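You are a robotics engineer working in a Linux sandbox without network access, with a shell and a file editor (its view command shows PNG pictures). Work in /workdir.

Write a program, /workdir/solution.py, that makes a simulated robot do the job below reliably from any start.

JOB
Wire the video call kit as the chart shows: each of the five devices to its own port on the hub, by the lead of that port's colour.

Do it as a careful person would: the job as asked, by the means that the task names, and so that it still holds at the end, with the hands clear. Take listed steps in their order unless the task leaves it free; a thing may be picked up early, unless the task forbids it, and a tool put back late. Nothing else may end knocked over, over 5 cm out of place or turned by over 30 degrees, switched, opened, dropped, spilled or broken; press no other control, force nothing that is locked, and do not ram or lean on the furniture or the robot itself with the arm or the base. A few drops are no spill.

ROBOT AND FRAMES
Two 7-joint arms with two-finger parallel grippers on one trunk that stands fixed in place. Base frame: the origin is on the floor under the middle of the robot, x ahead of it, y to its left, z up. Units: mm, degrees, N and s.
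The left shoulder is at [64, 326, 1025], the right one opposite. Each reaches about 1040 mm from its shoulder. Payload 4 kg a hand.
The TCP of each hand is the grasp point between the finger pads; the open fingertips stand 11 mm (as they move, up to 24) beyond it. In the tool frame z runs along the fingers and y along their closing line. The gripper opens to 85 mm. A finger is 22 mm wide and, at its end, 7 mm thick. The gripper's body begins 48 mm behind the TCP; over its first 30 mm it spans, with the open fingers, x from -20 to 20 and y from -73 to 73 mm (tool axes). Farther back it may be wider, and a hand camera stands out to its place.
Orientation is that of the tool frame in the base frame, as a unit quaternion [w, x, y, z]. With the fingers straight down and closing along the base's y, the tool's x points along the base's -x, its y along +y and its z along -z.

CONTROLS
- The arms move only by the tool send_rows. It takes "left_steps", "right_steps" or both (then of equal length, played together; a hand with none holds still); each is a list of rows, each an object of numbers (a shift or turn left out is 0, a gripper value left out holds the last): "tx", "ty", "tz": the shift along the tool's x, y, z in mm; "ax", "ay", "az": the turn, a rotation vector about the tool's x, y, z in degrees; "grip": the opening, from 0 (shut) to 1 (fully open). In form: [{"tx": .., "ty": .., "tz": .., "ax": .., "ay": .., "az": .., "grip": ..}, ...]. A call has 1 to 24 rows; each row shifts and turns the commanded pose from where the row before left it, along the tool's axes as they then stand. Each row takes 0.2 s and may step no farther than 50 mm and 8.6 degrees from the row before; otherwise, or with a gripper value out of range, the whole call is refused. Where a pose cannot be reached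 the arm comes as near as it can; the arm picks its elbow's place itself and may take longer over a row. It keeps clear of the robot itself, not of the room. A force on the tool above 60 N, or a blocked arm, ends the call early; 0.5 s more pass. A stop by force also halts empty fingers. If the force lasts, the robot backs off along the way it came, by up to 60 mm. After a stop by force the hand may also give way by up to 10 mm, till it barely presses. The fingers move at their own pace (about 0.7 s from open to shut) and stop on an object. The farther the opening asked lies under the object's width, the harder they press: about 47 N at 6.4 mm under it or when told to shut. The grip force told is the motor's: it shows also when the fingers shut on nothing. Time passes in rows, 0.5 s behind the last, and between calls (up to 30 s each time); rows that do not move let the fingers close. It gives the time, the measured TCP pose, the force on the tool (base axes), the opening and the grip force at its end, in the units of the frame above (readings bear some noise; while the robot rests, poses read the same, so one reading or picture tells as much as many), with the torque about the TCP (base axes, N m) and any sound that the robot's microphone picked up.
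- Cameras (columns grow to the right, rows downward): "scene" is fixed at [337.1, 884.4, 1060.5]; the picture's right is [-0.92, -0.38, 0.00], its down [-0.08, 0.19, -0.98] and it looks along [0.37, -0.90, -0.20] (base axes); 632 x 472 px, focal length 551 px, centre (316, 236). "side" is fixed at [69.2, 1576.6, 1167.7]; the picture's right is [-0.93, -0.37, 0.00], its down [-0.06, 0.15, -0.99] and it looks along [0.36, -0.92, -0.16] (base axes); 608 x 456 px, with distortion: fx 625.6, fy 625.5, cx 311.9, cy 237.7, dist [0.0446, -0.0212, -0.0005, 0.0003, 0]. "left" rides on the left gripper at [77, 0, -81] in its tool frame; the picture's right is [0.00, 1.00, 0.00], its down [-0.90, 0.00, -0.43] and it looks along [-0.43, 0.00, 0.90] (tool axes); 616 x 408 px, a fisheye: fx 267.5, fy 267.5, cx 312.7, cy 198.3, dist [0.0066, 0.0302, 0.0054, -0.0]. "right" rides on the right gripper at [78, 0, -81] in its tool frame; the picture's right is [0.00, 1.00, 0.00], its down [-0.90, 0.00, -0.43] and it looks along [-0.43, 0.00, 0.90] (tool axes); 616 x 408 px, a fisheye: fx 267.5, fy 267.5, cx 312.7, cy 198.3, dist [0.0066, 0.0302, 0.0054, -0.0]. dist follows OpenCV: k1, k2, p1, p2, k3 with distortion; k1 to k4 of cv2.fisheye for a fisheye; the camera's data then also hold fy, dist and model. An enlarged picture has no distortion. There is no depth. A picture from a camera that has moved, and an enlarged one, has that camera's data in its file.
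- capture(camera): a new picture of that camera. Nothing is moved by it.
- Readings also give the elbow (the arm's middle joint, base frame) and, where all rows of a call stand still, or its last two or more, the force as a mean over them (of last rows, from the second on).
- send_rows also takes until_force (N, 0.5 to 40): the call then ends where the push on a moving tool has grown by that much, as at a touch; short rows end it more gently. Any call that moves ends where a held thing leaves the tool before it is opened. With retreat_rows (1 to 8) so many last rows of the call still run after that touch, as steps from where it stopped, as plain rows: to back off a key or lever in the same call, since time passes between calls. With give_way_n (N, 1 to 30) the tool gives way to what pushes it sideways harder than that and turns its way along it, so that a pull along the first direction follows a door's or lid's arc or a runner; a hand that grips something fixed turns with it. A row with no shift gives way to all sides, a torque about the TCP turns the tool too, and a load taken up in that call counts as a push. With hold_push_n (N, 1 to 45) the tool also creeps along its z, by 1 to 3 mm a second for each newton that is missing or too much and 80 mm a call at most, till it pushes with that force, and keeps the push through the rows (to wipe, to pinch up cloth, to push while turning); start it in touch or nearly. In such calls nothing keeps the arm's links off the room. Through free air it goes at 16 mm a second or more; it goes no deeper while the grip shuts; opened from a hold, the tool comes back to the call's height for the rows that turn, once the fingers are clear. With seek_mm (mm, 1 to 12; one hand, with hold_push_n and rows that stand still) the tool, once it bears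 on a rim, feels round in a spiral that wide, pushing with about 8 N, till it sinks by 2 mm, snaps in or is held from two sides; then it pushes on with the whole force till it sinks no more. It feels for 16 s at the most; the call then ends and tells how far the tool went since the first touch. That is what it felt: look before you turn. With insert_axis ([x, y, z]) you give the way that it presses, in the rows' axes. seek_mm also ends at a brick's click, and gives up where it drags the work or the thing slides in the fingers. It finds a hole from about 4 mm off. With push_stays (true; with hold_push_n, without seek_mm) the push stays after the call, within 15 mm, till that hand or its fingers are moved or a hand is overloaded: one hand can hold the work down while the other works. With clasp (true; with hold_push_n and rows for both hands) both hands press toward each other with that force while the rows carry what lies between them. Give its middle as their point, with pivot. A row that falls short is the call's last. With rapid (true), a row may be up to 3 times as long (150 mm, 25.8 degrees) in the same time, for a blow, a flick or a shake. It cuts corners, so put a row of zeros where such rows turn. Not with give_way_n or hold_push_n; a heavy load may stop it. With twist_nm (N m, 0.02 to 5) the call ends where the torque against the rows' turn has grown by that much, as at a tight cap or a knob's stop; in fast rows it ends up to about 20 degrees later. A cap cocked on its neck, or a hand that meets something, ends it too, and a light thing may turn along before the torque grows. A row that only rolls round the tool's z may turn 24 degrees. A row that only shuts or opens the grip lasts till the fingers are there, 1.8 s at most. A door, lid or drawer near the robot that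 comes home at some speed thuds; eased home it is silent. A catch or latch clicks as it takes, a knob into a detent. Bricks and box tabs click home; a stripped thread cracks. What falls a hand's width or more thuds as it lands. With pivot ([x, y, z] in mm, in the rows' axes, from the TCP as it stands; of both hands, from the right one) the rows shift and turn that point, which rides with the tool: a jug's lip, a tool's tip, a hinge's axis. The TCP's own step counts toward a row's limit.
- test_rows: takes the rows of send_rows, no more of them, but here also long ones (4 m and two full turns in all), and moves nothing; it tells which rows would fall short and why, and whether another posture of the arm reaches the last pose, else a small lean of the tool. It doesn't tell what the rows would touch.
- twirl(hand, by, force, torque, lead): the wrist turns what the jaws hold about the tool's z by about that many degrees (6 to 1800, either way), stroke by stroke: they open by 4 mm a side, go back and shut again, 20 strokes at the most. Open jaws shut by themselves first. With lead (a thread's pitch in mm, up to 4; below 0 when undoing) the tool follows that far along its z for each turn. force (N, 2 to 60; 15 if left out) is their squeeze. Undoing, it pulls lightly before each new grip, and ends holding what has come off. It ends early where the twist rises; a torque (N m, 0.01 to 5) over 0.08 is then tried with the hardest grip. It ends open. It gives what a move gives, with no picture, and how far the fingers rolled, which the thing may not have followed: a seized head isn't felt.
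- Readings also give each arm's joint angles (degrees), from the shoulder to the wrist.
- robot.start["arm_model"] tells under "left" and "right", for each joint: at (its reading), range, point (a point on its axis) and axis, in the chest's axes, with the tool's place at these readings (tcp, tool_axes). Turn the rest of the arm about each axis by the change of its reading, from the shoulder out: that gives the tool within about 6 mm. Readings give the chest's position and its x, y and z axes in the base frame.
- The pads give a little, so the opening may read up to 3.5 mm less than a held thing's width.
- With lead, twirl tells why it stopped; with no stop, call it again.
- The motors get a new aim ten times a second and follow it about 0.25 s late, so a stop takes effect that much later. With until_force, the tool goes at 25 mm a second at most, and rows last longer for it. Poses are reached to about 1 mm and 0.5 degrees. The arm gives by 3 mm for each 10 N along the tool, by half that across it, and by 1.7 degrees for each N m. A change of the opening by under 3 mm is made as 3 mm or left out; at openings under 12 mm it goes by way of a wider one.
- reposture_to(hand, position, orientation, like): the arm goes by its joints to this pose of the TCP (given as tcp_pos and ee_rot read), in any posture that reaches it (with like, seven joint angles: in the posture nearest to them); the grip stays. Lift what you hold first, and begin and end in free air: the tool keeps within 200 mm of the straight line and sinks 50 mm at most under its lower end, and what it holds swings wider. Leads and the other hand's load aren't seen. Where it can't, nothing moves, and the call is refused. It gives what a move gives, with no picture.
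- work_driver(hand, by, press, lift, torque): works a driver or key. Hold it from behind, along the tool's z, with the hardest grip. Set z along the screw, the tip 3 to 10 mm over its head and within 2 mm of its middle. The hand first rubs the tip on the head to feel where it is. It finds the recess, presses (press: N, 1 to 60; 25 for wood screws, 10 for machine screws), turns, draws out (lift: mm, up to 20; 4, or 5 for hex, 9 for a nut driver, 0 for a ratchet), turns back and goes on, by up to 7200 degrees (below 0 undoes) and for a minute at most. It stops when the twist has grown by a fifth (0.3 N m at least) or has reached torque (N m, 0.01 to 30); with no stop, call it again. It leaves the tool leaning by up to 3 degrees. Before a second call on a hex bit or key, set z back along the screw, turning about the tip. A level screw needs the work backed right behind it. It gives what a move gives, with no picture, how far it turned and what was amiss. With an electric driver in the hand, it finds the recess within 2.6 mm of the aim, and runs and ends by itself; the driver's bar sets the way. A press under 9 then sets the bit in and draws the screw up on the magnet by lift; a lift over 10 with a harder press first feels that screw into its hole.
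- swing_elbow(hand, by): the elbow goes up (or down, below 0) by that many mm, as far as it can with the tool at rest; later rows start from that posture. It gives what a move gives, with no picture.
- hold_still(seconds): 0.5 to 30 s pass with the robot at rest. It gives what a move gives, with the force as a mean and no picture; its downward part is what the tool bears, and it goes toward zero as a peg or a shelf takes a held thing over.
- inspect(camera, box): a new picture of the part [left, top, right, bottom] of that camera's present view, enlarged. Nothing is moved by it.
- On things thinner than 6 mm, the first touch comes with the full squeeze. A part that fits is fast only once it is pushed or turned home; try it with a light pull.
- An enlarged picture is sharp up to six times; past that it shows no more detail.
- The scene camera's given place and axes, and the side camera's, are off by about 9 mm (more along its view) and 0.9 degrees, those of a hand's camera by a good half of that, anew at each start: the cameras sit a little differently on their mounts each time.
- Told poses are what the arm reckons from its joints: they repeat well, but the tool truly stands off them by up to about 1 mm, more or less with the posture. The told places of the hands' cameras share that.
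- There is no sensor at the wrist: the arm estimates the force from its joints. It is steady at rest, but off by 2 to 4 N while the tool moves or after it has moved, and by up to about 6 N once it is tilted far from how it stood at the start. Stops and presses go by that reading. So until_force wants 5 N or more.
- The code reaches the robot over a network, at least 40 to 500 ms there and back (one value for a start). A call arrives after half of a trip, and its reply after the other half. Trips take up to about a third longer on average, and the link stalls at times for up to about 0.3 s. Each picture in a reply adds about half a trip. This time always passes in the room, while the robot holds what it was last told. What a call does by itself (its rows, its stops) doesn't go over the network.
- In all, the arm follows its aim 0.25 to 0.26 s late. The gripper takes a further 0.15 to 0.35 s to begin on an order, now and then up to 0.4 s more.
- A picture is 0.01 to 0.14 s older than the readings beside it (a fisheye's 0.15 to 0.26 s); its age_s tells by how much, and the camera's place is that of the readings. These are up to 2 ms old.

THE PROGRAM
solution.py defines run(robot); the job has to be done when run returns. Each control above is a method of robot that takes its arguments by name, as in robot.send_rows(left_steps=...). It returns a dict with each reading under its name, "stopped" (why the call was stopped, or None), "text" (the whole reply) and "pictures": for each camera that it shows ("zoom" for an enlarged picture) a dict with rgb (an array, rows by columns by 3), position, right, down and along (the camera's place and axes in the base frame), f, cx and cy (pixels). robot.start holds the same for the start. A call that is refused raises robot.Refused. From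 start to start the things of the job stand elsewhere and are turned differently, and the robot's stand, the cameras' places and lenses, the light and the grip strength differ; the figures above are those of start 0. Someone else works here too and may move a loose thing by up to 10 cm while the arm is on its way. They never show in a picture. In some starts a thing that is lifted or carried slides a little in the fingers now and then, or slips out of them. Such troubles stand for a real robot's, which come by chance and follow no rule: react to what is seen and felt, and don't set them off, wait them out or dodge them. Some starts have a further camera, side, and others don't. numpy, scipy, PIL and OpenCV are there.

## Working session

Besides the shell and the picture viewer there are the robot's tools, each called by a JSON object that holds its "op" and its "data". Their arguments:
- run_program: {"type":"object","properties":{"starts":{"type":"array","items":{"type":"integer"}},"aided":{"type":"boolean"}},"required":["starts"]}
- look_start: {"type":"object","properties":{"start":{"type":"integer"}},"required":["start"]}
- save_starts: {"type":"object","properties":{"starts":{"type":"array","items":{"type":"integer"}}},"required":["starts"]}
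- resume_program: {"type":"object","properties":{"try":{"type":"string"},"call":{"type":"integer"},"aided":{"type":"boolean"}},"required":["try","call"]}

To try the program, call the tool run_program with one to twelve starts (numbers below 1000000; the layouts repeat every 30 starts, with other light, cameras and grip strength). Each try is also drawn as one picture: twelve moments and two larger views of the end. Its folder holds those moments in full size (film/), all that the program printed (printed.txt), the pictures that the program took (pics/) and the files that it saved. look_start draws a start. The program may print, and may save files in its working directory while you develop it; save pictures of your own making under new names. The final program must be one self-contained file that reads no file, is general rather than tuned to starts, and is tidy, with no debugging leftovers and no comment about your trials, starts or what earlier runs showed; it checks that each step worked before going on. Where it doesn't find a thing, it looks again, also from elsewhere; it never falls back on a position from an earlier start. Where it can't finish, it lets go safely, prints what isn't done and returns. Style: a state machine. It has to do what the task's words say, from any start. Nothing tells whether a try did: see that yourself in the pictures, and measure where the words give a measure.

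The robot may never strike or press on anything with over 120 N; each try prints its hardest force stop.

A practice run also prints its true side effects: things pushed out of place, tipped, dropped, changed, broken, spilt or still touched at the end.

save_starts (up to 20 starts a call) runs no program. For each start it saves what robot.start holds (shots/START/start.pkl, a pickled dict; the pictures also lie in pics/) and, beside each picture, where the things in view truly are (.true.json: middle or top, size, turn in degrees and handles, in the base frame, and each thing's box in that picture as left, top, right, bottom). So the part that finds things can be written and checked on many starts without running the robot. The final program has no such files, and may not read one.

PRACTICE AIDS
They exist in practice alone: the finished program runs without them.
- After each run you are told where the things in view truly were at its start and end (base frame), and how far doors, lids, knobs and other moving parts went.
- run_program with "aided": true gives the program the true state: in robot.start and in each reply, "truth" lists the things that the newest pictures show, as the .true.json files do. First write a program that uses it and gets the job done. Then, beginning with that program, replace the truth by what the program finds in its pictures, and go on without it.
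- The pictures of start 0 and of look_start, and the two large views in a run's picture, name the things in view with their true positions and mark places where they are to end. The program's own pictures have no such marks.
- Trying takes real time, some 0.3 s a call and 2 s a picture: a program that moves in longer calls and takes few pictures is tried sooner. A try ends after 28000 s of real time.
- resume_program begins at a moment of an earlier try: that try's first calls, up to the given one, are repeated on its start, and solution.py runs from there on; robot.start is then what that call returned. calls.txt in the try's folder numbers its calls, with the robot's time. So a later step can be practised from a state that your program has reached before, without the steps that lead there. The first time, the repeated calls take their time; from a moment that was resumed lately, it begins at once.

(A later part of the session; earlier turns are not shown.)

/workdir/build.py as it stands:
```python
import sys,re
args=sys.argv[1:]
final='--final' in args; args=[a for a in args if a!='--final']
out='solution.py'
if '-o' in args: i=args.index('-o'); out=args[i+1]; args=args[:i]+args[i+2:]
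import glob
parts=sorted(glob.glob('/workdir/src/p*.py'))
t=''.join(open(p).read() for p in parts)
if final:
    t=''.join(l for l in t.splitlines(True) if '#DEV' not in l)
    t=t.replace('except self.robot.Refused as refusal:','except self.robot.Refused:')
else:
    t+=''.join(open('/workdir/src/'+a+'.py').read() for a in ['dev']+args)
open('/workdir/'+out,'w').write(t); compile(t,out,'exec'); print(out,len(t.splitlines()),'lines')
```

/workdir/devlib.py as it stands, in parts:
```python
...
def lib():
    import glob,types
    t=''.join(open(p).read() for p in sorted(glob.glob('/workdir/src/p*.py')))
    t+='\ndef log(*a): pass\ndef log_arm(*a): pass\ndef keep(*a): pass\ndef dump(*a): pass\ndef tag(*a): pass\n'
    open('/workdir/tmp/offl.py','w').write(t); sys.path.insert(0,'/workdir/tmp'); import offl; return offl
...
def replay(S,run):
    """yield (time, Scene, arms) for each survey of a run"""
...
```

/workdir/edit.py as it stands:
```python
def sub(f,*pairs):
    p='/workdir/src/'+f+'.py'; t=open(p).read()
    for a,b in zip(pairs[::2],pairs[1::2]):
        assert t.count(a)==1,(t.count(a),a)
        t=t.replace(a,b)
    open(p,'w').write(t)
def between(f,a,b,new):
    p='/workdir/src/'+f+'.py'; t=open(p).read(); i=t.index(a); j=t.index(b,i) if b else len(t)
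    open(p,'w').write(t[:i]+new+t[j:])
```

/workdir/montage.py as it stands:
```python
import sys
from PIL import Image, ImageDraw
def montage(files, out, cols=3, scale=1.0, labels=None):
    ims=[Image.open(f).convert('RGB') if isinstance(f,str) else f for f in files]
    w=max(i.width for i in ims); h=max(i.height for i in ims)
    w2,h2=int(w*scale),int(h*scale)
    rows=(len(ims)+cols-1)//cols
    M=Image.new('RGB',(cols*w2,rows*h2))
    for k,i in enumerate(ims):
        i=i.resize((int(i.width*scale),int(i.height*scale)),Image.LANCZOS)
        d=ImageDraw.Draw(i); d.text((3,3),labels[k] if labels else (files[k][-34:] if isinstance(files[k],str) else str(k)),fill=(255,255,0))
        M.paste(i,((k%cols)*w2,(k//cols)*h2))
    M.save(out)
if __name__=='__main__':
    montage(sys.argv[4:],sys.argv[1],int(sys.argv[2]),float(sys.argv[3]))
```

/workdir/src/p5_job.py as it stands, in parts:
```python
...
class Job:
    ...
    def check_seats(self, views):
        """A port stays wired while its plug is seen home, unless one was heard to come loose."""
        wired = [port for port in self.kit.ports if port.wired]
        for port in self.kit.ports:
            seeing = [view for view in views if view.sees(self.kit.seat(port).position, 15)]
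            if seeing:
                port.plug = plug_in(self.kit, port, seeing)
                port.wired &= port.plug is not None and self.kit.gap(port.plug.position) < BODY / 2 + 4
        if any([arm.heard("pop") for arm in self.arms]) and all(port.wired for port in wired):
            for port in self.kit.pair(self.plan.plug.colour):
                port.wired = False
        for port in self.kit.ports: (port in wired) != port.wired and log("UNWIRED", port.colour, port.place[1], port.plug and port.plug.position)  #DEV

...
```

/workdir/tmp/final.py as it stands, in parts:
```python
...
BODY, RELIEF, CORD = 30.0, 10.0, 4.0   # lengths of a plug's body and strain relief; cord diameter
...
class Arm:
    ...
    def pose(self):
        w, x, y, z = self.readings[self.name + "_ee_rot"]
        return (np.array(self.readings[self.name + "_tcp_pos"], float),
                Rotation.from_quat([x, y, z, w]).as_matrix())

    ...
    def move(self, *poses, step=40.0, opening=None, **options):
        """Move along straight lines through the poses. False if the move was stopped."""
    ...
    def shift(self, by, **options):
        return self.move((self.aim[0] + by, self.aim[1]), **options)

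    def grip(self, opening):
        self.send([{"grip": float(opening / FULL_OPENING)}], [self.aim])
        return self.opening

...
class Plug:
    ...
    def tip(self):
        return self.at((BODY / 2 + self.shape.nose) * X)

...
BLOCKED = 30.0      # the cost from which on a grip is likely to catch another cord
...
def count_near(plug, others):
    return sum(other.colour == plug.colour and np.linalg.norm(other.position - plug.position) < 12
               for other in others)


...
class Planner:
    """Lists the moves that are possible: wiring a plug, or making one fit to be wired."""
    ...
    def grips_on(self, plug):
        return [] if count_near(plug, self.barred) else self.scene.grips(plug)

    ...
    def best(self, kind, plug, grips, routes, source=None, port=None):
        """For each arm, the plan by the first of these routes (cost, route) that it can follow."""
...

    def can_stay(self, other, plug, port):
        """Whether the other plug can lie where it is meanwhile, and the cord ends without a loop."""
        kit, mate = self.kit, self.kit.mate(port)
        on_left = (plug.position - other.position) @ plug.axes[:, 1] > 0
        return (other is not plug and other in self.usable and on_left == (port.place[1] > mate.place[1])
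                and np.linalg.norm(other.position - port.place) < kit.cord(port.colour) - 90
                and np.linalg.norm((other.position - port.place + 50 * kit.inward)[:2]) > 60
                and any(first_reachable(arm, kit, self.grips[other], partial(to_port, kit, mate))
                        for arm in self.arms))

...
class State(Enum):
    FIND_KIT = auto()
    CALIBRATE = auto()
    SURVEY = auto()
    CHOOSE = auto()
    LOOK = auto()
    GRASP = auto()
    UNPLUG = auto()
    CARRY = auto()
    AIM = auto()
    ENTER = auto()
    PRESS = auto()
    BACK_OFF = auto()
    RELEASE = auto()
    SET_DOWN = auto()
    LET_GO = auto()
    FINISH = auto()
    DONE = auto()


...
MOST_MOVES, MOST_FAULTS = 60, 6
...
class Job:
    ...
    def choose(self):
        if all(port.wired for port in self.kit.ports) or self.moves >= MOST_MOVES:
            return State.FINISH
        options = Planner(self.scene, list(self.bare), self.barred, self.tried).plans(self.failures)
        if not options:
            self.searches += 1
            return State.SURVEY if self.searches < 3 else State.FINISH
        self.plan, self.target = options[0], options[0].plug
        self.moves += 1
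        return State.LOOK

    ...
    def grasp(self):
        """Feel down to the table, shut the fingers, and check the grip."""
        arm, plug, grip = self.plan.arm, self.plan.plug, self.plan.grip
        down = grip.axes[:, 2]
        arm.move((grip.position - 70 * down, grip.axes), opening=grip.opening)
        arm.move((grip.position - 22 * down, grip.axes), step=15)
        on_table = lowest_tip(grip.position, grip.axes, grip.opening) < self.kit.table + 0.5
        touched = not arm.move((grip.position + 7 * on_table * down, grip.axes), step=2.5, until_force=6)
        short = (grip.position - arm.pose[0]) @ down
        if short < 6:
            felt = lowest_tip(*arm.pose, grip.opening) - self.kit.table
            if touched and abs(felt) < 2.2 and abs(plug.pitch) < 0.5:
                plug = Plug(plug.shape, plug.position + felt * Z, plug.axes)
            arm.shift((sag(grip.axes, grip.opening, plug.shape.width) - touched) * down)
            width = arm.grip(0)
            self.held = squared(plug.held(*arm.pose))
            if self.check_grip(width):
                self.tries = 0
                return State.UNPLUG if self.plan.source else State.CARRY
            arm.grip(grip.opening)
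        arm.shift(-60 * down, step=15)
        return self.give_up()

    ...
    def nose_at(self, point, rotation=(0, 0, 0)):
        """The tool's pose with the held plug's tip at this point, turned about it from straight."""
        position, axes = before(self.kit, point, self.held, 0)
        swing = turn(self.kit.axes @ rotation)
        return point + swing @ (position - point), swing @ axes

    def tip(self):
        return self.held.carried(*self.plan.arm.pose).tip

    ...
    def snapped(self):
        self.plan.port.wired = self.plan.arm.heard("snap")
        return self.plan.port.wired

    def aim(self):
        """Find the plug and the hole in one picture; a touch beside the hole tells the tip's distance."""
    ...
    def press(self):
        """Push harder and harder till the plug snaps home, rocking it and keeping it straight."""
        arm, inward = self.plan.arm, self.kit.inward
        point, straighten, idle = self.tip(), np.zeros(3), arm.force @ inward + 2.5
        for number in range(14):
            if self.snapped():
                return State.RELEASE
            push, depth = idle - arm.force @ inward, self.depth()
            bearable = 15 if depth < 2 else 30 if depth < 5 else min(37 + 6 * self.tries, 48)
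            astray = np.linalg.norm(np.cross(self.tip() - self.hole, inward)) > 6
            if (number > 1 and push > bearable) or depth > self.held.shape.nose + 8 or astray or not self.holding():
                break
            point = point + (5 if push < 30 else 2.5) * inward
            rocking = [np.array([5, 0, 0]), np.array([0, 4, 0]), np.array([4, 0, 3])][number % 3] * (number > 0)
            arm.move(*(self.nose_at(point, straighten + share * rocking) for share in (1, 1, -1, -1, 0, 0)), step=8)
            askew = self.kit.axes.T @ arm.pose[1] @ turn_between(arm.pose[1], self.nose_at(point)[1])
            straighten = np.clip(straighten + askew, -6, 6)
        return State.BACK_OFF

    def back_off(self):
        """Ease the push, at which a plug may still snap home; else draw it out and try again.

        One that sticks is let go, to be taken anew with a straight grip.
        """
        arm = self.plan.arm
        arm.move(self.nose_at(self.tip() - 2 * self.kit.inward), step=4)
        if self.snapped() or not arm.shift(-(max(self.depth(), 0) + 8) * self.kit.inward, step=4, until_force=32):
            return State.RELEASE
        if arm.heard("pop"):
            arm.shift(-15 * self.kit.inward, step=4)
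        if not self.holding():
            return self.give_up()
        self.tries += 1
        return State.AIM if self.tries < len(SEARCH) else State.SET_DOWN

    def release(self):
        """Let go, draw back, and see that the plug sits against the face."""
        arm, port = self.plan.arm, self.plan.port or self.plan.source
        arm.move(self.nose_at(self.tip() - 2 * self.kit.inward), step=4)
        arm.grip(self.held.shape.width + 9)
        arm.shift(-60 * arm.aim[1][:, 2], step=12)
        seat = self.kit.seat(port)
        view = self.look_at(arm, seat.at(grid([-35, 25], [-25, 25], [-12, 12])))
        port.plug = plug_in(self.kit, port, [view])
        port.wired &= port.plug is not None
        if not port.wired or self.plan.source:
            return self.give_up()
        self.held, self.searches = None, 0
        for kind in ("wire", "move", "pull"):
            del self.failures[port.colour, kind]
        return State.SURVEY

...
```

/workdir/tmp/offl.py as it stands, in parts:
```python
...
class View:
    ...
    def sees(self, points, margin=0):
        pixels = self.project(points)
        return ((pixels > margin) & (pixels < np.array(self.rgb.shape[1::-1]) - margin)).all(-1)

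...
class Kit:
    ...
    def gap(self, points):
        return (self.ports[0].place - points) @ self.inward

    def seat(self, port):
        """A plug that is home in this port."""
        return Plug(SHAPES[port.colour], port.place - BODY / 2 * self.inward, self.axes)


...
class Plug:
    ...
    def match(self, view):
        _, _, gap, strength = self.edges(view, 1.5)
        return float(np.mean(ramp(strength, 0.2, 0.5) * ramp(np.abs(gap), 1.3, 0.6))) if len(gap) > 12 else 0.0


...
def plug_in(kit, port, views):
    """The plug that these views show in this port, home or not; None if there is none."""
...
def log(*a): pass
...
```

```bash
cd /workdir; cat > seats.py <<'EOF'
import sys,re,collections,glob,numpy as np
for pat in sys.argv[1:]:
    d=collections.defaultdict(list)
    for f in sorted(glob.glob(f'runs/{pat}*/log.txt')):
        fl=False
        for l in open(f):
            if 'FLUSH' in l: fl=True
            m=re.search(r'SEAT (\w+) \(\[(-?[\d.]+)',l)
            if m: d[m[1],fl].append(float(m[2])); fl=False
    print(pat)
    for k,v in sorted(d.items()): print(' ',k,len(v),np.percentile(v,[0,5,25,50,75,95,100]).round(1))
EOF
python3 seats.py 041 039; for s in 600 603 604 626; do echo "## $s"; grep -n "SEAT blue" -B12 runs/041_start$s/log.txt | grep -v "==" | sed 's/J \[[^]]*\]//' | cut -c1-150; done
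```

```text
041
  ('blue', True) 26 [-4.8 -3.9 -2.5 -1.1 -0.7 -0.4  0. ]
  ('green', False) 1 [-0.5 -0.5 -0.5 -0.5 -0.5 -0.5 -0.5]
  ('green', True) 25 [-6.5 -3.8 -3.  -1.2 -0.3  0.1  0.4]
  ('red', False) 5 [-1.7 -1.5 -0.6 -0.3 -0.1  0.3  0.4]
  ('red', True) 19 [-5.3 -4.1 -2.  -1.  -0.3  0.2  0.3]
  ('white', False) 18 [-2.5 -2.2 -0.9 -0.5 -0.1  0.1  0.4]
  ('white', True) 12 [-4.3 -4.1 -3.3 -2.3 -1.4 -0.4 -0.3]
  ('yellow', True) 28 [-5.  -3.8 -1.9 -1.  -0.4 -0.   0.4]
039
  ('blue', False) 25 [-2.4 -1.3 -0.8 -0.4 -0.1  0.6  0.7]
  ('green', False) 26 [-1.9 -1.  -0.3 -0.1  0.2  0.4  0.5]
  ('red', False) 25 [-2.3 -2.  -0.9 -0.2 -0.   0.6  0.8]
  ('white', False) 25 [-3.1 -2.3 -1.3 -0.7 -0.3  0.2  0.6]
  ('yellow', False) 26 [-1.4 -1.1 -0.5 -0.1  0.3  0.8  1.9]
## 600
303-  513 PRESS blue 0 depth 2.5 off [-0.2 -0.7] askew [ 0.2 -0.5 -0.1] [-11.    3.    2.6] 
304-  517   . rows 6  l [680.1 155.3 804.2] err [-5.6  0.1  0.2] 0.3 F [-12.3   2.2   4.7] w 17.2 t 417.6   
305-  517 PRESS blue 1 depth 6.6 off [-0.3 -0.5] askew [-0.1  0.2  0.2] [-12.3   2.2   4.7] 
306-  522   . rows 7  l [683.6 155.3 804.1] err [-7.2  0.2  0. ] 1.1 F [-18.2   3.6   5. ] w 17.6 t 419.7   ['heard: snap']
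307-  522 PRESS blue 2 depth 9.8 off [-0.1 -1.2] askew [-0.4 -0.7  0.1] [-18.2   3.6   5. ] snap
308-  523   . rows 6 {'until_force': 6.297024743809292} l [683.5 155.4 803.9] err [-7.3  0.3 -0.2] 0.7 F [-1.1  0.6  1.2] w 17.6 t 421.1  stopped in r
309-  523 FLUSH 21 depth 9.8 9.8 [-1.1  0.6  1.2]
311-  526   . rows 3  l [680.7 155.6 803.4] err [-0.7  0.2 -0.3] 0.9 F [13.5 -2.8 -4. ] w 17.6 t 422.4   
312-  528   . rows 1  l [679.6 155.6 803.4] err [-1.8  0.2 -0.3] 0.8 F [-0.2  0.2 -0.8] w 26.0 t 424.0   
313-  529   . rows 5  l [658.3 162.  860.6] err [-6.9  0.8 -0.6] 0.4 F [ 0.2 -1.1  0.4] w 26.0 t 425.7   
314-  530   pic 56 RELEASE l
315:  530 SEAT blue ([-3.84, 0.02, -0.13], 'score 1.00')
--
385-  635 PRESS blue 0 depth 3.3 off [ 0.4 -1. ] askew [ 0.  -0.5 -0.2] [-12.7  -1.    2.6] 
386-  638   . rows 6  l [683.  449.9 803.7] err [-5.2 -0.1  0.2] 0.4 F [-12.1  -1.2   2.3] w 16.8 t 511.7   
387-  638 PRESS blue 1 depth 7.8 off [ 0.2 -1. ] askew [-0.2  0.2  0.4] [-12.1  -1.2   2.3] 
388-  642   . rows 7  l [685.6 449.6 803.8] err [-7.7 -0.2  0.2] 1.1 F [-19.2  -1.6   4.2] w 17.2 t 513.9   ['heard: snap']
389-  642 PRESS blue 2 depth 10.1 off [-0.1 -1.3] askew [ 0.2 -0.6  0.2] [-19.2  -1.6   4.2] snap
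390-  644   . rows 6 {'until_force': 6.201302233995229} l [685.5 449.5 803.7] err [-7.8 -0.3  0.1] 0.8 F [-2.9 -0.8  0. ] w 17.2 t 515.4  stopped in r
391-  644 FLUSH 21 depth 10.1 10.1 [-2.9 -0.8  0. ]
393-  646   . rows 3  l [684.4 449.5 802.8] err [ 1.1  0.1 -0.7] 1.3 F [19.1  0.3 -5.4] w 17.2 t 516.7   
394-  647   . rows 1  l [684.2 449.5 802.9] err [ 0.9  0.1 -0.6] 1.3 F [-0.9 -0.3  1. ] w 25.6 t 518.9   
395-  648   . rows 6  l [663.1 449.7 862.7] err [-8.   0.   0.5] 0.2 F [-0.7 -0.1 -0.8] w 25.6 t 520.9   
396-  649   pic 69 RELEASE l
397:  649 SEAT blue ([-0.93, -0.71, -0.02], 'score 1.00')
## 603
306-  536 PRESS blue 0 depth 2.7 off [ 0.  -0.5] askew [ 0.2 -0.4  0.3] [-9.9 -0.8  0.8] 
307-  540   . rows 6  l [678.6 501.6 805.2] err [-7.2 -0.2  0.6] 0.8 F [-17.8  -1.2   2.6] w 17.1 t 480.2   
308-  540 PRESS blue 1 depth 5.2 off [-0.  -0.4] askew [-0.2 -0.4 -0.4] [-17.8  -1.2   2.6] 
309-  544   . rows 7  l [683.2 501.9 804.7] err [-7.4 -0.2  0.4] 1.1 F [-18.5  -1.2   2.7] w 17.6 t 482.3   ['heard: snap']
310-  544 PRESS blue 2 depth 9.9 off [-0.4 -0.7] askew [ 0.2 -0.2  0.4] [-18.5  -1.2   2.7] snap
311-  545   . rows 6 {'until_force': 7.199815472417605} l [683.  501.9 804.5] err [-7.6 -0.2  0.2] 0.6 F [-4.4 -1.3  1.1] w 17.6 t 483.8  stopped in r
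312-  545 FLUSH 20 depth 9.9 9.9 [-4.4 -1.3  1.1]
314-  547   . rows 3  l [680.  501.4 804.2] err [-1.1 -0.3 -0.5] 1.0 F [14.4 -0.6 -5.3] w 17.6 t 485.1   
315-  550   . rows 1  l [677.9 501.6 804.5] err [-3.2 -0.1 -0.2] 0.9 F [-1.1 -0.6  0.7] w 26.0 t 487.0   
316-  551   . rows 6  l [658.7 506.4 864.1] err [-6.9  0.2  1.7] 0.5 F [-0.5 -0.3 -0.3] w 26.0 t 488.9   
317-  552   pic 56 RELEASE l
318:  552 SEAT blue ([-4.76, -1.13, 0.08], 'score 1.00')
--
382-  647 PRESS blue 0 depth 2.5 off [ 0.1 -0. ] askew [ 0.1 -0.5 -0.1] [-10.1  -0.5   1. ] 
383-  650   . rows 6  l [680.1 500.7 800.8] err [-6.8  0.   0.4] 0.7 F [-15.3  -1.9   3.1] w 16.8 t 590.0   
384-  650 PRESS blue 1 depth 5.4 off [-0.1 -0. ] askew [-0.1 -0.2  0.3] [-15.3  -1.9   3.1] 
385-  654   . rows 7  l [684.1 500.6 800.6] err [-7.7  0.   0.3] 1.1 F [-17.4  -0.8   4.5] w 17.1 t 592.1   ['heard: snap']
386-  654 PRESS blue 2 depth 9.4 off [-0.2 -0.3] askew [-0.1 -0.4  0.3] [-17.4  -0.8   4.5] snap
387-  655   . rows 6 {'until_force': 7.599858091963604} l [684.  500.6 800.5] err [-7.8  0.   0.2] 0.9 F [-2.1 -0.6  1.4] w 17.1 t 593.6  stopped in r
388-  655 FLUSH 19 depth 9.4 9.4 [-2.1 -0.6  1.4]
390-  657   . rows 3  l [681.2 500.3 799.9] err [-0.8 -0.3 -0.6] 0.9 F [13.   0.6 -5.2] w 17.1 t 594.9   
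391-  659   . rows 1  l [680.3 500.2 800.1] err [-1.7 -0.4 -0.4] 0.7 F [-0.9 -0.1  1.1] w 26.0 t 596.6   
392-  660   . rows 6  l [659.9 501.4 859.7] err [-6.9 -0.   1.2] 0.1 F [-1.1 -0.5 -0.1] w 26.0 t 598.5   
393-  661   pic 66 RELEASE l
394:  661 SEAT blue ([-3.93, -1.34, -0.04], 'score 1.00')
--
466-  767 PRESS blue 0 depth 2.9 off [-0.3 -0.2] askew [ 0.  -0.7  0. ] [-11.1   0.9   3.1] 
467-  769   . rows 6  l [678.9 203.9 803.2] err [-5.6  0.1  0.1] 0.4 F [-12.3   1.8   4.6] w 16.8 t 713.6   
468-  769 PRESS blue 1 depth 7.2 off [-0.1 -0.2] askew [-0.2  0.4 -0. ] [-12.3   1.8   4.6] 
469-  772   . rows 7  l [681.9 203.6 803.1] err [-7.7 -0.3 -0.2] 0.9 F [-17.1   2.    5.3] w 16.8 t 715.7   ['heard: snap']
470-  772 PRESS blue 2 depth 9.8 off [-0.5 -0.8] askew [ 0.  -0.5  0. ] [-17.1   2.    5.3] snap
471-  774   . rows 6 {'until_force': 9.400270101767507} l [681.8 203.8 803. ] err [-7.8 -0.1 -0.3] 0.8 F [-4.5 -0.2  1.4] w 16.8 t 717.3  stopped in r
472-  774 FLUSH 18 depth 9.8 9.8 [-4.5 -0.2  1.4]
474-  775   . rows 3  l [679.7 204.  802.2] err [ 0.1  0.4 -0.6] 0.9 F [13.  -2.2 -4.2] w 16.8 t 718.6   
475-  777   . rows 1  l [678.7 203.9 802.4] err [-0.9  0.3 -0.4] 0.9 F [-1.8  0.2  0.1] w 26.0 t 720.2   
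476-  778   . rows 6  l [656.5 203.6 860.2] err [-7.  -0.3 -0.3] 0.4 F [-1.3 -0.4 -0.4] w 26.0 t 722.1   
477-  778   pic 79 RELEASE l
478:  778 SEAT blue ([-2.99, -0.65, -0.04], 'score 1.00')
## 604
192-  379 PRESS blue 0 depth 3.8 off [-0.1 -0.7] askew [-0.  -0.6  0.2] [-10.4   0.3   1.4] 
193-  382   . rows 6  l [680.9 203.6 804. ] err [-5.6 -0.4 -0. ] 0.7 F [-11.2   2.9   0.2] w 16.8 t 371.3   
194-  382 PRESS blue 1 depth 7.0 off [-0.1 -0.9] askew [-0.1 -0.1 -0.2] [-11.2   2.9   0.2] 
195-  387   . rows 7  l [683.8 203.6 804.8] err [-7.6 -0.5  0.8] 1.1 F [-16.3   2.1   1.9] w 17.1 t 373.8   ['heard: snap']
196-  387 PRESS blue 2 depth 9.8 off [-0.5 -0.2] askew [-0.1 -0.3  0.5] [-16.3   2.1   1.9] snap
197-  389   . rows 6 {'until_force': 9.899722542519843} l [683.6 203.7 804.6] err [-7.8 -0.4  0.6] 0.8 F [-2.7  1.3 -1. ] w 17.1 t 375.6  stopped in r
198-  389 FLUSH 17 depth 9.8 9.7 [-2.7  1.3 -1. ]
200-  391   . rows 3  l [681.8 204.  804.1] err [ 0.2  0.4 -0.5] 1.1 F [14.9 -2.8 -4.7] w 17.1 t 377.1   
201-  394   . rows 1  l [679.9 204.  804.3] err [-1.7  0.4 -0.3] 1.0 F [ 1.   0.1 -1. ] w 25.5 t 379.2   
202-  395   . rows 6  l [664.5 204.8 863.9] err [-6.8  0.7  0.2] 0.3 F [-1.  -0.5 -1.3] w 25.5 t 381.3   
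203-  396   pic 41 RELEASE l
204:  396 SEAT blue ([-3.57, 0.15, -0.06], 'score 1.00')
--
275-  524   . rows 6  l [676.4 499.5 803.1] err [-4.3 -0.1  0.2] 0.5 F [-10.2  -0.5   2.3] w 16.8 t 500.2   
276-  524 PRESS blue 0 depth 3.9 off [-0.1 -0.5] askew [-0.2 -0.5 -0. ] [-10.2  -0.5   2.3] 
277-  528   . rows 6  l [681.6 500.  802.9] err [-4.   0.3  0.3] 0.4 F [-9.5  0.4  2.4] w 16.8 t 502.4   ['heard: snap']
278-  528 PRESS blue 1 depth 9.3 off [ 0.3 -0.4] askew [0.  0.1 0. ] [-9.5  0.4  2.4] snap
279-  530   . rows 6 {'until_force': 13.799944556449054} l [682.  500.  803.1] err [-3.6  0.3  0.5] 0.8 F [-2.3  0.2  0.7] w 16.8 t 504.6  stopped in 
280-  530 FLUSH 13 depth 9.3 9.6 [-2.3  0.2  0.7]
282-  532   . rows 2  l [681.5 499.9 802.6] err [ 1.6 -0.1 -0.3] 0.8 F [10.6  0.5 -2.3] w 16.8 t 505.9   
283-  534   . rows 1  l [681.4 499.9 802.5] err [ 1.5 -0.1 -0.4] 0.8 F [ 1.5 -0.2 -1.8] w 25.5 t 507.9   
284-  535   . rows 6  l [661.  500.  860.2] err [-2.8 -0.3 -0.5] 0.3 F [ 1.9  0.  -2.7] w 25.5 t 510.0   
285-  536   pic 54 RELEASE l
286:  536 SEAT blue ([-0.56, 0.56, -0.02], 'score 1.00')
## 626
646- 1159   . rows 6  l [679.3 204.  803.3] err [-4.8 -0.2  0.2] 0.4 F [-8.2  1.   3.1] w 16.8 t 972.1   
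647- 1159 PRESS blue 0 depth 5.4 off [-0.1 -0. ] askew [ 0.1 -0.3 -0.2] [-8.2  1.   3.1] 
648- 1162   . rows 6  l [683.3 204.1 803.3] err [-5.7 -0.1  0.3] 0.7 F [-12.3  -0.3   2.4] w 16.8 t 974.0   ['heard: snap']
649- 1162 PRESS blue 1 depth 9.4 off [ 0.  -0.1] askew [-0.1 -0.4 -0. ] [-12.3  -0.3   2.4] snap
650- 1164   . rows 7 {'until_force': 10.304134033330861} l [683.1 204.1 803.2] err [-5.9 -0.1  0.2] 0.4 F [-2.8 -1.7  0.9] w 16.8 t 975.8  stopped in 
651- 1164 FLUSH 17 depth 9.4 9.3 [-2.8 -1.7  0.9]
653- 1165   . rows 2  l [679.9 204.2 802.5] err [-1.2  0.1 -0.7] 0.7 F [10.3 -1.8 -2.8] w 16.8 t 976.9   
654- 1167   . rows 1  l [679.9 204.2 802.5] err [-1.2  0.1 -0.7] 0.6 F [0.7 1.8 2.8] w 25.6 t 978.5   
655- 1168   . rows 6  l [660.8 205.1 863.4] err [-5.9  1.   2. ] 0.3 F [2.1 2.9 2.2] w 25.6 t 980.4   
656- 1169   pic 108 RELEASE l
657: 1169 SEAT blue ([-3.69, -0.03, -0.06], 'score 1.00')
--
724- 1264   . rows 6  l [679.3 500.1 803.3] err [-3.7  0.5  0.2] 0.6 F [-10.9   0.    4.9] w 16.8 t 1083.8   
725- 1264 PRESS blue 0 depth 3.9 off [-0.  -0.8] askew [ 0.1 -0.5  0.3] [-10.9   0.    4.9] 
726- 1267   . rows 6  l [684.4 499.9 803.2] err [-3.5  0.5  0.3] 0.5 F [-9.   2.1  4.9] w 16.8 t 1085.6   ['heard: snap']
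727- 1267 PRESS blue 1 depth 9.2 off [ 0.1 -0.6] askew [ 0.3  0.1 -0.4] [-9.   2.1  4.9] snap
728- 1269   . rows 7 {'until_force': 16.698332466399442} l [684.9 499.9 803.3] err [-3.   0.5  0.4] 0.7 F [-3.   2.8  2.9] w 16.8 t 1087.7  stopped in
729- 1269 FLUSH 10 depth 9.2 9.6 [-3.   2.8  2.9]
731- 1271   . rows 2  l [684.6 499.9 803.1] err [ 1.8 -0.1 -0.1] 0.6 F [10.1  3.7 -0.5] w 16.8 t 1088.8   
732- 1272   . rows 1  l [684.6 499.9 803.1] err [ 1.8 -0.1 -0.1] 0.7 F [2.  2.7 0.9] w 25.6 t 1090.5   
733- 1273   . rows 5  l [666.7 499.7 861.2] err [-2.8 -0.1 -0.5] 0.3 F [0.5 2.8 3.6] w 25.6 t 1092.1   
734- 1274   pic 121 RELEASE l
735: 1274 SEAT blue ([-1.18, 0.12, -0.02], 'score 1.00')
```

```bash
cd /workdir; python3 - <<'EOF'
import re,glob,numpy as np
K=[];G=[];R=[]
for f in sorted(glob.glob('runs/041*/log.txt')+glob.glob('runs/039*/log.txt')):
    L=open(f).read().splitlines()
    for i,l in enumerate(L):
        if 'PRESS' in l and 'depth' in l and 'snap' in l:
            m=re.search(r'err \[\s*(-?[\d.]+).*?F \[\s*(-?[\d.]+)',L[i-1])
            if m: K.append((float(m[1]),float(m[2])))
        m=re.search(r'FLUSH (-?\d+) depth (-?[\d.]+) (-?[\d.]+)',l)
        if m: G.append(float(m[3])-float(m[2]))
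        if '039' in f and '== RELEASE' in l:
            m=re.search(r'err \[\s*(-?[\d.]+).*?F \[\s*(-?[\d.]+)',L[i+1]); 
            s=[re.search(r'SEAT \w+ \(\[(-?[\d.]+)',x) for x in L[i:i+8]]; s=[x for x in s if x]
            if m and s: R.append((float(m[1]),float(m[2]),float(s[0][1])))
K=np.array(K); print('err',np.percentile(K[:,0],[0,5,50,95,100]),'F',np.percentile(K[:,1],[0,5,50,95,100]),'N/mm',np.percentile(K[:,1]/K[:,0],[0,5,50,95,100]).round(1))
print('gain',np.percentile(G,[0,25,50,75,90,95,100]).round(1))
R=np.array(R); print('039 release err,F',np.percentile(R[:,:2],[0,5,50,95,100],axis=0).T.round(1)); print(R[R[:,2]<-1.4])
EOF
grep -h -B9 -A1 "SEAT \w* (\[-[4-9]\." runs/041*/log.txt | grep "SEAT\|heard\|pop" | sed 's/J \[[^]]*\]//' | cut -c1-170; grep -h UNWIRED runs/041*/log.txt
```

```text
err [-15.  -11.3  -6.8  -3.9  -3.1] F [-29.4 -23.8 -13.7  -8.1  -5.8] N/mm [1.4 1.7 2.2 2.8 3.7]
gain [-0.1  0.   0.1  0.5  1.2  1.4  1.7]
039 release err,F [[ 1.7  1.8  1.9  2.1  3.3]
 [ 0.8  1.3  4.1  7.3 10.4]]
[[ 2.1   3.9  -2.08]
 [ 2.    2.8  -2.45]
 [ 2.    2.5  -1.65]
 [ 1.9   2.   -1.46]
 [ 2.1   4.1  -1.88]
 [ 1.9   3.9  -1.47]
 [ 1.9   7.2  -3.1 ]
 [ 1.8   4.2  -2.33]
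 [ 2.    1.2  -2.43]
 [ 2.    4.6  -1.65]
 [ 1.9   7.4  -1.92]
 [ 2.3   6.1  -1.44]
 [ 2.    5.3  -1.61]]
 1668   . rows 7  l [678.8  65.7 799.1] err [-8.6 -0.  -0.6] 0.9 F [-14.6   3.7   0.6] w 21.2 t 1204.8   ['heard: snap']
 1678 SEAT white ([-4.28, -0.11, -0.04], 'score 0.95')
 2095   . rows 7  l [682.4 197.7 801. ] err [-7.3 -0.2  0.1] 0.7 F [-12.9   1.8   4.5] w 16.0 t 1504.3   ['heard: snap']
 2103 SEAT yellow ([-4.98, 0.28, 0.01], 'score 0.98')
 1306   . rows 7  l [682.1 109.9 800.7] err [-7.9  0.   0.1] 0.7 F [-13.5   3.1   6.6] w 15.9 t 1012.8   ['heard: snap']
 1315 SEAT green ([-6.51, -2.25, 0.01], 'score 0.89')
  544   . rows 7  l [683.2 501.9 804.7] err [-7.4 -0.2  0.4] 1.1 F [-18.5  -1.2   2.7] w 17.6 t 482.3   ['heard: snap']
  552 SEAT blue ([-4.76, -1.13, 0.08], 'score 1.00')
 1643   . rows 7  l [678.8 121.  795.8] err [-7.  -0.9  2. ] 1.0 F [-17.1   1.9   0.9] w 11.6 t 1447.9   ['heard: snap']
 1650 SEAT red ([-5.29, 0.3, 0.02], 'score 0.97')
  972   . rows 7  r [ 685.2 -158.4  802.6] err [-8.9  0.2  0.1] 1.3 F [-18.7  -5.    2.7] w 12.0 t 824.4   ['heard: snap']
  980 SEAT red ([-4.01, -0.2, 0.0], 'score 1.00')
 1458 UNWIRED white 65.6835425511133 [685.6  63.9 782.5]
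 1588 UNWIRED white 65.6835425511133 [685.5  66.2 782.5]
 1699 UNWIRED white 65.6835425511133 [685.6  67.  782.5]
 1337 UNWIRED green 110.1590802923391 [684.  108.1 782.3]
  586 UNWIRED blue 500.3217542675801 [686.  499.2 782.6]
 1007 UNWIRED yellow 248.10450643952873 [685.3 248.  782.6]
 1115 UNWIRED yellow 248.10450643952873 [685.7 248.  782.5]
  301 UNWIRED yellow 317.7399621956186 [685.2 318.4 783.1]
  330 UNWIRED green -90.4182445107688 [685.7 -89.1 782.5]
```

```bash
cd /workdir; cat devlib.py; ls runs/041_start600 runs/041_start600/film | head -30; cat runs/041_start600/printed.txt | head
```

```text
import pickle, numpy as np, cv2, importlib, sys, subprocess, os
from PIL import Image, ImageDraw
from montage import montage
np.set_printoptions(precision=1,suppress=True,linewidth=220)
def load(run):
    out=[]
    with open(f'/workdir/runs/{run}/data.pkl','rb') as f:
        while True:
            try: out.append(pickle.load(f))
            except EOFError: break
    import glob
    files=sorted(glob.glob(f'/workdir/runs/{run}/pics/*zoom*.png'),key=lambda f:int(os.path.basename(f).split('_')[0]))
    for d,f in zip([d for k,d in out if k=='pic'],files):
        d['file']=f
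        if 'rgb' not in d['pic']: d['pic']=Lazy(d['pic'],f)
    return out
class Lazy(dict):
    def __init__(s,d,f): super().__init__(d); s.f=f
    def __missing__(s,k):
        if k!='rgb': raise KeyError(k)
        return np.array(Image.open(s.f).convert('RGB'))
    def get(s,k,d=None): return s[k] if k=='rgb' else super().get(k,d)
def lib():
    import glob,types
    t=''.join(open(p).read() for p in sorted(glob.glob('/workdir/src/p*.py')))
    t+='\ndef log(*a): pass\ndef log_arm(*a): pass\ndef keep(*a): pass\ndef dump(*a): pass\ndef tag(*a): pass\n'
    open('/workdir/tmp/offl.py','w').write(t); sys.path.insert(0,'/workdir/tmp'); import offl; return offl
def pics(D,tag=None): return [d for k,d in D if k=='pic' and (tag is None or d['tag'].startswith(tag))]
def draw(S,view,plugs,half=None,size=300):
    im=Image.fromarray(view.rgb); 
    if half:
        c=view.project(plugs[0].position); sc=view.focal/((plugs[0].position-view.position)@view.axes[:,2]); r=half*sc
        box=(c[0]-r,c[1]-r,c[0]+r,c[1]+r); im=im.transform((size,size),Image.EXTENT,box,Image.BILINEAR); f=lambda p:(p-c+r)*size/2/r
    else: f=lambda p:p
    dr=ImageDraw.Draw(im)
    for p in plugs:
        for q in f(view.project(p.at(p.outline(view)[0]))): dr.point(q.tolist(),fill='cyan' if p.colour in('red','yellow') else 'magenta')
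        q=f(view.project(p.tip)); dr.ellipse([q[0]-2,q[1]-2,q[0]+2,q[1]+2],outline='cyan')
    return im
def painted(S,d,bare=None):
    v=S.View(d['pic']).corrected(d['error'])
    b=S.table_colour(v,S.grid(np.arange(490,690,7),np.arange(-500,700,7),[740]))
    return S.paint(v,b if b is not None else bare)
def pictimes(run):
    out={}
    for l in open(f'/workdir/runs/{run}/log.txt'):
        w=l.split()
        if len(w)>2 and w[1]=='pic': out[int(w[2])]=int(w[0])
    return out
def pics_at(run,times,D=None):
    D=D or load(run); T=pictimes(run); P=[d for d in pics(D) if 'file' in d]
    return [min(P,key=lambda d:abs(T[d['n']]-t)) for t in times]
def walk(S,run):
    """yield (kind, data, last picture, painted view maker, time)"""
    D=load(run); T=pictimes(run); bare={}; last=None
    for k,d in D:
        if k=='pic':
            last=d
            if d['tag']=='SURVEY' and d['hand'] not in bare:
                v=S.View(d['pic']).corrected(d['error']); b=S.table_colour(v,S.grid(np.arange(490,690,7),np.arange(-500,700,7),[740]))
                if b is not None: bare[d['hand']]=b
        yield k,d,last,(lambda p=last: S.paint(S.View(p['pic']).corrected(p['error']),bare[p['hand']])),(T[last['n']] if last else 0)
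def replay(S,run):
    """yield (time, Scene, arms) for each survey of a run"""
    st=pickle.load(open('/workdir/shots/0/start.pkl','rb')); arms=[S.Arm(None,n,st) for n in ('left','right')]
    kit=object.__new__(S.Kit); V=[]
    for k,d,last,view,t in walk(S,run):
        if k=='kit':
            kit.ports=[S.Port(c,p) for c,p in d['ports']]; kit.axes=d['axes']; kit.inward=kit.axes[:,0]; kit.table=kit.ports[0].place[2]-41.8
        if k=='pic' and d['tag']=='SURVEY': V.append(view)
        if k=='scene':
            for p,w in zip(kit.ports,d["wired"]): p.wired=w; p.plug=kit.seat(p) if w else None
            P=[S.Plug(S.SHAPES[c] if isinstance(c,str) else S.Shape(*c),p,a,s) for c,p,a,s in d['plugs']]
            yield t,(lambda V=V,P=P: S.Scene(kit,[v() for v in V],P)),arms
            V=[]
def showplan(p): return ' '.join(map(str,(p.kind,p.arm.name[0],p.plug.colour,p.plug.shape.kind,p.plug.position[:2].round(),'->',p.port and round(p.port.place[1]),route_args(p.route),'grip %.1f cost %.1f'%(p.grip.cost,p.cost)))).replace('array','')

from functools import partial
def route_args(r):
    out = []
    for a in r.args:
        if isinstance(a, partial): out += route_args(a)
        elif isinstance(a, (np.ndarray, int, float, np.integer)): out.append(np.round(a[:2]) if np.ndim(a) else round(a))
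    return out
runs/041_start600:
calls.txt
data.pkl
film
film.png
log.txt
pics
printed.txt
solution.py

runs/041_start600/film:
00_0s.png
01_44s.png
02_101s.png
03_163s.png
04_242s.png
05_341s.png
06_540s.png
07_747s.png
08_924s.png
09_1082s.png
10_1337s.png
11_1549s.png
```

```bash
cd /workdir; cat > gaps.py <<'EOF'
# gaps.py RUN.. : seat offsets of each port as the surveys see them
from devlib import *
import re
S=lib()
for run in sys.argv[1:]:
    rows={}; close={}
    for l in open(f'runs/{run}/log.txt'):
        m=re.match(r'\s*(\d+) SEAT (\w+) \(\[(-?[\d.]+)',l)
        if m: close[int(m[1])]=(m[2],float(m[3]))
    scenes=list(replay(S,run)); print('##',run)
    for t,sc,arms in scenes[-5:]:
        sc=sc(); kit=sc.kit; out=[]
        for p in kit.ports:
            seeing=[v for v in sc.views if v.sees(kit.seat(p).position,15)]
            q=S.plug_in(kit,p,seeing) if seeing else None
            out.append('%s %5.1f'%(p.colour[0],15-kit.gap(q.position)) if q else '%s   -  '%p.colour[0])
        print(t,' '.join(out))
    print('  close',[(c[0],v) for c,v in close.values()])
EOF
time ./py gaps.py 041_start600 041_start603 041_start602 041_start621 039_start573
```

```text
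## 041_start600
1588 w   0.1 r   0.7 g   0.1 r  -1.9 w  -3.9 g  -1.5 b  -2.8 y   -   y   -   b   0.2
1698 w   0.1 r   0.5 g   0.2 r  -1.9 w  -4.1 g  -1.9 b  -2.8 y   -   y   -   b   0.4
1813 w  -0.1 r   0.4 g   0.1 r  -1.4 w  -3.2 g  -1.0 b  -2.8 y   -   y   -   b   0.1
2018 w   0.1 r   0.6 g   0.1 r  -1.7 w  -3.1 g  -1.4 b  -2.3 y   -   y  -0.8 b   0.2
2126 w   0.3 r   0.7 g   0.2 r  -1.8 w  -2.9 g  -1.5 b  -2.4 y  -3.7 y  -1.3 b   0.1
  close [('g', 0.02), ('g', -2.14), ('b', -3.84), ('b', -0.93), ('w', 0.08), ('r', -2.07), ('r', -0.22), ('w', -3.17), ('w', -3.95), ('w', -4.28), ('w', -3.82), ('y', -0.46), ('y', -4.98)]
## 041_start603
1418 w   -   r   -   g  -0.0 r   -   w   -   g  -1.6 b  -3.1 y  -0.8 y  -0.6 b  -2.5
1667 w   -   r   -   g  -0.9 r   -   w  -0.6 g  -1.9 b  -2.7 y  -0.4 y  -0.2 b  -2.4
1792 w  -1.0 r   -   g  -0.9 r   -   w  -1.0 g  -2.2 b  -2.7 y  -0.5 y  -0.2 b  -2.4
2053 w  -0.6 r   -   g  -0.7 r  -1.8 w  -0.8 g  -1.4 b  -2.9 y  -0.6 y  -0.4 b  -3.2
2146 w  -0.6 r  -0.8 g  -0.7 r  -2.4 w  -1.0 g  -2.5 b  -2.6 y  -0.5 y  -0.3 b  -3.2
  close [('g', -1.85), ('g', -1.15), ('b', -4.76), ('b', -3.93), ('b', -2.99), ('y', -3.85), ('y', -3.31), ('y', -0.13), ('y', 0.35), ('w', -0.02), ('w', -1.61), ('r', -1.38), ('r', -0.98)]
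## 041_start602
1237 w  -1.7 r   -   g   0.5 r   -   w  -0.6 g   -   b   0.0 y  -0.9 y  -0.7 b   1.1
1337 w  -0.9 r   -   g   0.6 r   -   w  -1.5 g  -5.7 b   0.0 y  -0.8 y   0.2 b   1.7
1426 w  -1.3 r   -   g   0.2 r   -   w  -0.6 g   0.7 b  -0.1 y  -0.9 y  -0.1 b   1.7
1657 w  -1.1 r   -   g   0.2 r   0.7 w  -0.8 g   1.0 b  -0.2 y  -1.2 y  -0.2 b   1.5
1773 w  -1.3 r  -0.4 g   0.2 r  -0.6 w  -0.9 g  -0.2 b  -0.2 y  -1.1 y  -0.9 b   1.5
  close [('b', -0.44), ('b', -0.36), ('y', -1.05), ('y', -0.26), ('w', -2.17), ('w', -0.97), ('g', -0.31), ('g', -6.51), ('g', -0.5), ('r', -0.22), ('r', -0.97)]
## 041_start621
2321 w  -0.8 r  -0.8 g   0.6 r  -0.2 w   -   g   0.2 b   0.1 y  -2.6 y  -0.5 b   0.0
2550 w  -0.7 r  -0.6 g   0.8 r  -0.2 w   -   g   0.1 b   0.1 y  -2.4 y  -1.2 b   0.2
2793 w  -0.2 r  -1.1 g   0.8 r   0.0 w   -   g  -0.0 b   0.3 y  -2.2 y  -1.2 b  -0.2
2876 w  -0.4 r  -0.2 g   0.8 r  -0.0 w   -   g   0.1 b   0.3 y  -2.2 y  -1.2 b  -0.2
2985 w  -0.5 r  -0.4 g   0.6 r  -0.2 w  -0.3 g  -0.1 b   0.1 y  -2.4 y  -1.2 b  -0.1
  close [('g', -3.34), ('g', 0.13), ('g', 0.35), ('b', -0.64), ('b', -1.6), ('y', -0.76), ('y', 0.03), ('r', 0.23), ('r', -0.62), ('w', -2.83), ('w', -0.47), ('w', -0.45), ('w', -2.55), ('w', -0.22)]
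## 039_start573
2228 w  -1.9 r  -1.5 g  -0.5 r  -0.7 w   -   g   0.2 b  -0.3 y  -0.4 y  -0.1 b   1.1
2276 w  -2.1 r  -1.7 g  -0.5 r  -0.7 w   -   g   0.5 b   0.0 y  -0.0 y   0.4 b   1.4
2411 w  -1.2 r  -4.1 g  -0.2 r  -1.1 w   -   g   0.3 b  -0.1 y  -0.3 y   0.1 b   1.0
2530 w  -1.8 r  -0.5 g  -0.5 r  -0.6 w   -   g   0.4 b  -0.0 y  -0.1 y   0.2 b   1.2
2670 w  -4.1 r  -0.1 g  -0.2 r  -0.6 w  -0.2 g   0.1 b   0.0 y   0.0 y   0.4 b   1.0
  close [('g', -0.31), ('g', -1.88), ('b', 0.0), ('b', -0.77), ('y', 0.42), ('y', 0.28), ('r', -0.21), ('r', -1.47), ('w', -3.1), ('r', -2.33), ('w', -0.88)]
real	0m24.296s
user	0m23.303s
sys	0m0.867s
```

```bash
cd /workdir; ./py - <<'EOF'
from edit import *
sub('p5_job',
'''            push, depth = idle - arm.force @ inward, self.depth()
            if self.snapped():
                if push < 22:    # it may have caught a little short of the face
                    arm.shift(9 * inward, step=1.5, until_force=float(min(27 - push, 20)))
                    log("FLUSH %.0f" % push, "depth %.1f %.1f" % (depth, self.depth()), arm.force)  #DEV
                return State.RELEASE
''','''            if self.snapped():
                return State.SEAT
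            push, depth = idle - arm.force @ inward, self.depth()
''',
'''    BACK_OFF = auto()
''','''    BACK_OFF = auto()
    SEAT = auto()
''',
'''        if self.snapped() or not arm.shift(-(max(self.depth(), 0) + 8) * self.kit.inward, step=4, until_force=32):
            return State.RELEASE
''','''        if self.snapped():
            return State.SEAT
        if not arm.shift(-(max(self.depth(), 0) + 8) * self.kit.inward, step=4, until_force=32):
            return State.RELEASE
''',
'''    def release(self):
        """Let go, draw back, and see that the plug sits against the face."""
        arm, port = self.plan.arm, self.plan.port or self.plan.source
        arm.move(self.nose_at(self.tip() - 2 * self.kit.inward), step=4)
''','''    def bear_on(self, distance):
        """Aim so far past the hand toward the port; the arm's give makes that a push of 2 to 3 N a mm."""
        arm, inward = self.plan.arm, self.kit.inward
        arm.shift((distance + (arm.pose[0] - arm.aim[0]) @ inward) * inward, step=4)

    def seat(self):
        """A plug catches a little short of the face; push it the rest of the way."""
        depth = self.depth()  #DEV
        self.bear_on(13)
        log("FLUSH", "depth %.1f %.1f" % (depth, self.depth()), self.plan.arm.force, self.plan.arm.sounds)  #DEV
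        return State.RELEASE

    def release(self):
        """Ease the push without pulling, let go, draw back, and see that the plug sits in the port."""
        arm, port = self.plan.arm, self.plan.port or self.plan.source
        self.bear_on(2)
''',
'''                return State.UNPLUG if self.plan.source else State.CARRY
''','''                return State.SEAT if self.plan.kind == "press" else State.UNPLUG if self.plan.source else State.CARRY
''',
'''        if all(port.wired for port in self.kit.ports) or self.moves >= MOST_MOVES:
            return State.FINISH
''','''        if self.moves >= MOST_MOVES:
            return State.FINISH
''',
'''        options = Planner(self.scene, list(self.bare), self.barred, self.tried).plans(self.failures)
''','''        planner = Planner(self.scene, list(self.bare), self.barred, self.tried)
        wired = all(port.wired for port in self.kit.ports)
        options = planner.pressings() if wired else planner.plans(self.failures)
''',
'''            return State.SURVEY if self.searches < 3 else State.FINISH
''','''            return State.FINISH if wired or self.searches >= 3 else State.SURVEY
''',
'''        for port in self.kit.ports: (port in wired)''','''        log("GAPS", [p.plug and round(BODY / 2 - float(self.kit.gap(p.plug.position)), 1) for p in self.kit.ports])  #DEV
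        for port in self.kit.ports: (port in wired)''')
sub('p4_plan',
'''    def can_stay(self, other, plug, port):
''','''    def pressings(self):
        """Plans that push wired plugs home again, where their cords have drawn them out a little."""
        plans = []
        for port in self.kit.ports:
            tolerance = 1.5 + count_near(port.plug, self.tried) / 2
            if self.kit.gap(port.plug.position) > BODY / 2 + tolerance:
                grips = [grip for grip in self.grips_on(port.plug) if grip.cost < BLOCKED]
                plans += self.best("press", port.plug, grips, [(0, partial(to_port, self.kit, port))], port, port)
        return sorted(plans, key=lambda plan: plan.cost)

    def can_stay(self, other, plug, port):
''')
EOF
python3 build.py; python3 build.py --final -o tmp/final.py; python3 lint.py tmp/final.py | grep -v "unused def\|left 5"; cat mv.py
```

```text
solution.py 1910 lines
tmp/final.py 1847 lines
import sys,re
def moves(run):
    out=[];cur=None;lastk=None
    for l in open(f'/workdir/runs/{run}/log.txt'):
        w=l.replace('np.float64','').split()
        if len(w)<2: continue
        t,k=int(w[0]),w[1]
        if k=='.' and cur is not None:
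            for snd in('pop','thud'):
                if snd in l: cur.append(snd.upper())
        if k in('.','pic'): continue
        pass
        if k=='kit': kit=' '.join(w[2:20])
        if k=='plan' and lastk!='plan':
            s=' '.join(w[2:]); s=re.sub(r'array|\.(?=[\],) ])|flat |round |cost.*|[(),]','',s); s=re.sub(r'\[ ','[',s); s=re.sub(r'\[+','[',s); s=re.sub(r'\]+',']',s).replace('[] ','').replace('-> None','').replace('grip ','g')
            cur=[str(t),s]; out.append(cur)
        elif cur is not None:
            if k=='close':
                m=re.search(r'\[\s*(\S+)\s+(\S+)\s+(\S+?)\s*\] yaw (\S+) pitch (\S+)',l); cur.append('c(z%.0f p%.0f%s)'%(float(m[3])-740,float(m[5]),' side' if 'on side' in l else ''))
            elif k=='cord': cur.append('cord'+(w[-1].strip(']') or w[-2]))
            elif k=='barred': cur.append('BARRED'+w[2][:4])
            elif k=='width': cur.append('w'+w[2])
            elif k=='gauge': cur.append('g%.0f'%float(w[4])) if abs(float(w[4]))>3 else 0
            elif k=='ENTER': cur.append('e%.0f'%float(w[5])); base=cur[-1]
            elif k=='PRESS': cur[-1]=base+'/%.0f@%.0f'%(float(w[5]),-float(re.findall(r'\[\s*(\S+)',l)[-1]))
            elif k=='SEAT': cur.append('SEAT' if w[3]!='None' else 'NOSEAT')
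            elif k in('LOST','STOPPED','SEAT','lay','UNWIRED','SHORT'): cur.append(k)
        lastk=k
    return kit,out
for run in [a for a in sys.argv[1:] if a[0]!='-']:
    kit,out=moves(run); print('#####',run,end=' ')
    for o in out:
        s=' '.join(o); s=re.sub(r' c\(z([3-9]|1[01]) p-?[0-5]\)| g[0-9]\.[0-9](?= )|wire ','',s); s=re.sub(' +',' ',s)
        if '-a' not in sys.argv and re.fullmatch(r'\d+ [lr] [a-z]+ \[[^]]*\] -> -?\d+( \[[^]]*\])?( g[0-9.]+)?( c\([^)]*\))? w[0-9.]+( g-?\d)? e-?\d+/\S+ SEAT',s): w=s.split(); print(w[0]+w[2][0],end=' ')
        else: print('\n ',s,end=' | ')
    print()
```

```bash
cd /workdir; ./py - <<'EOF'
from edit import *
sub('p4_plan','''            tolerance = 1.5 + count_near(port.plug, self.tried) / 2
            if self.kit.gap(port.plug.position) > BODY / 2 + tolerance:
''','''            if self.kit.gap(port.plug.position) - BODY / 2 > 1.5 + count_near(port.plug, self.tried):
''')
EOF
python3 build.py
```

```text
solution.py 1909 lines
```

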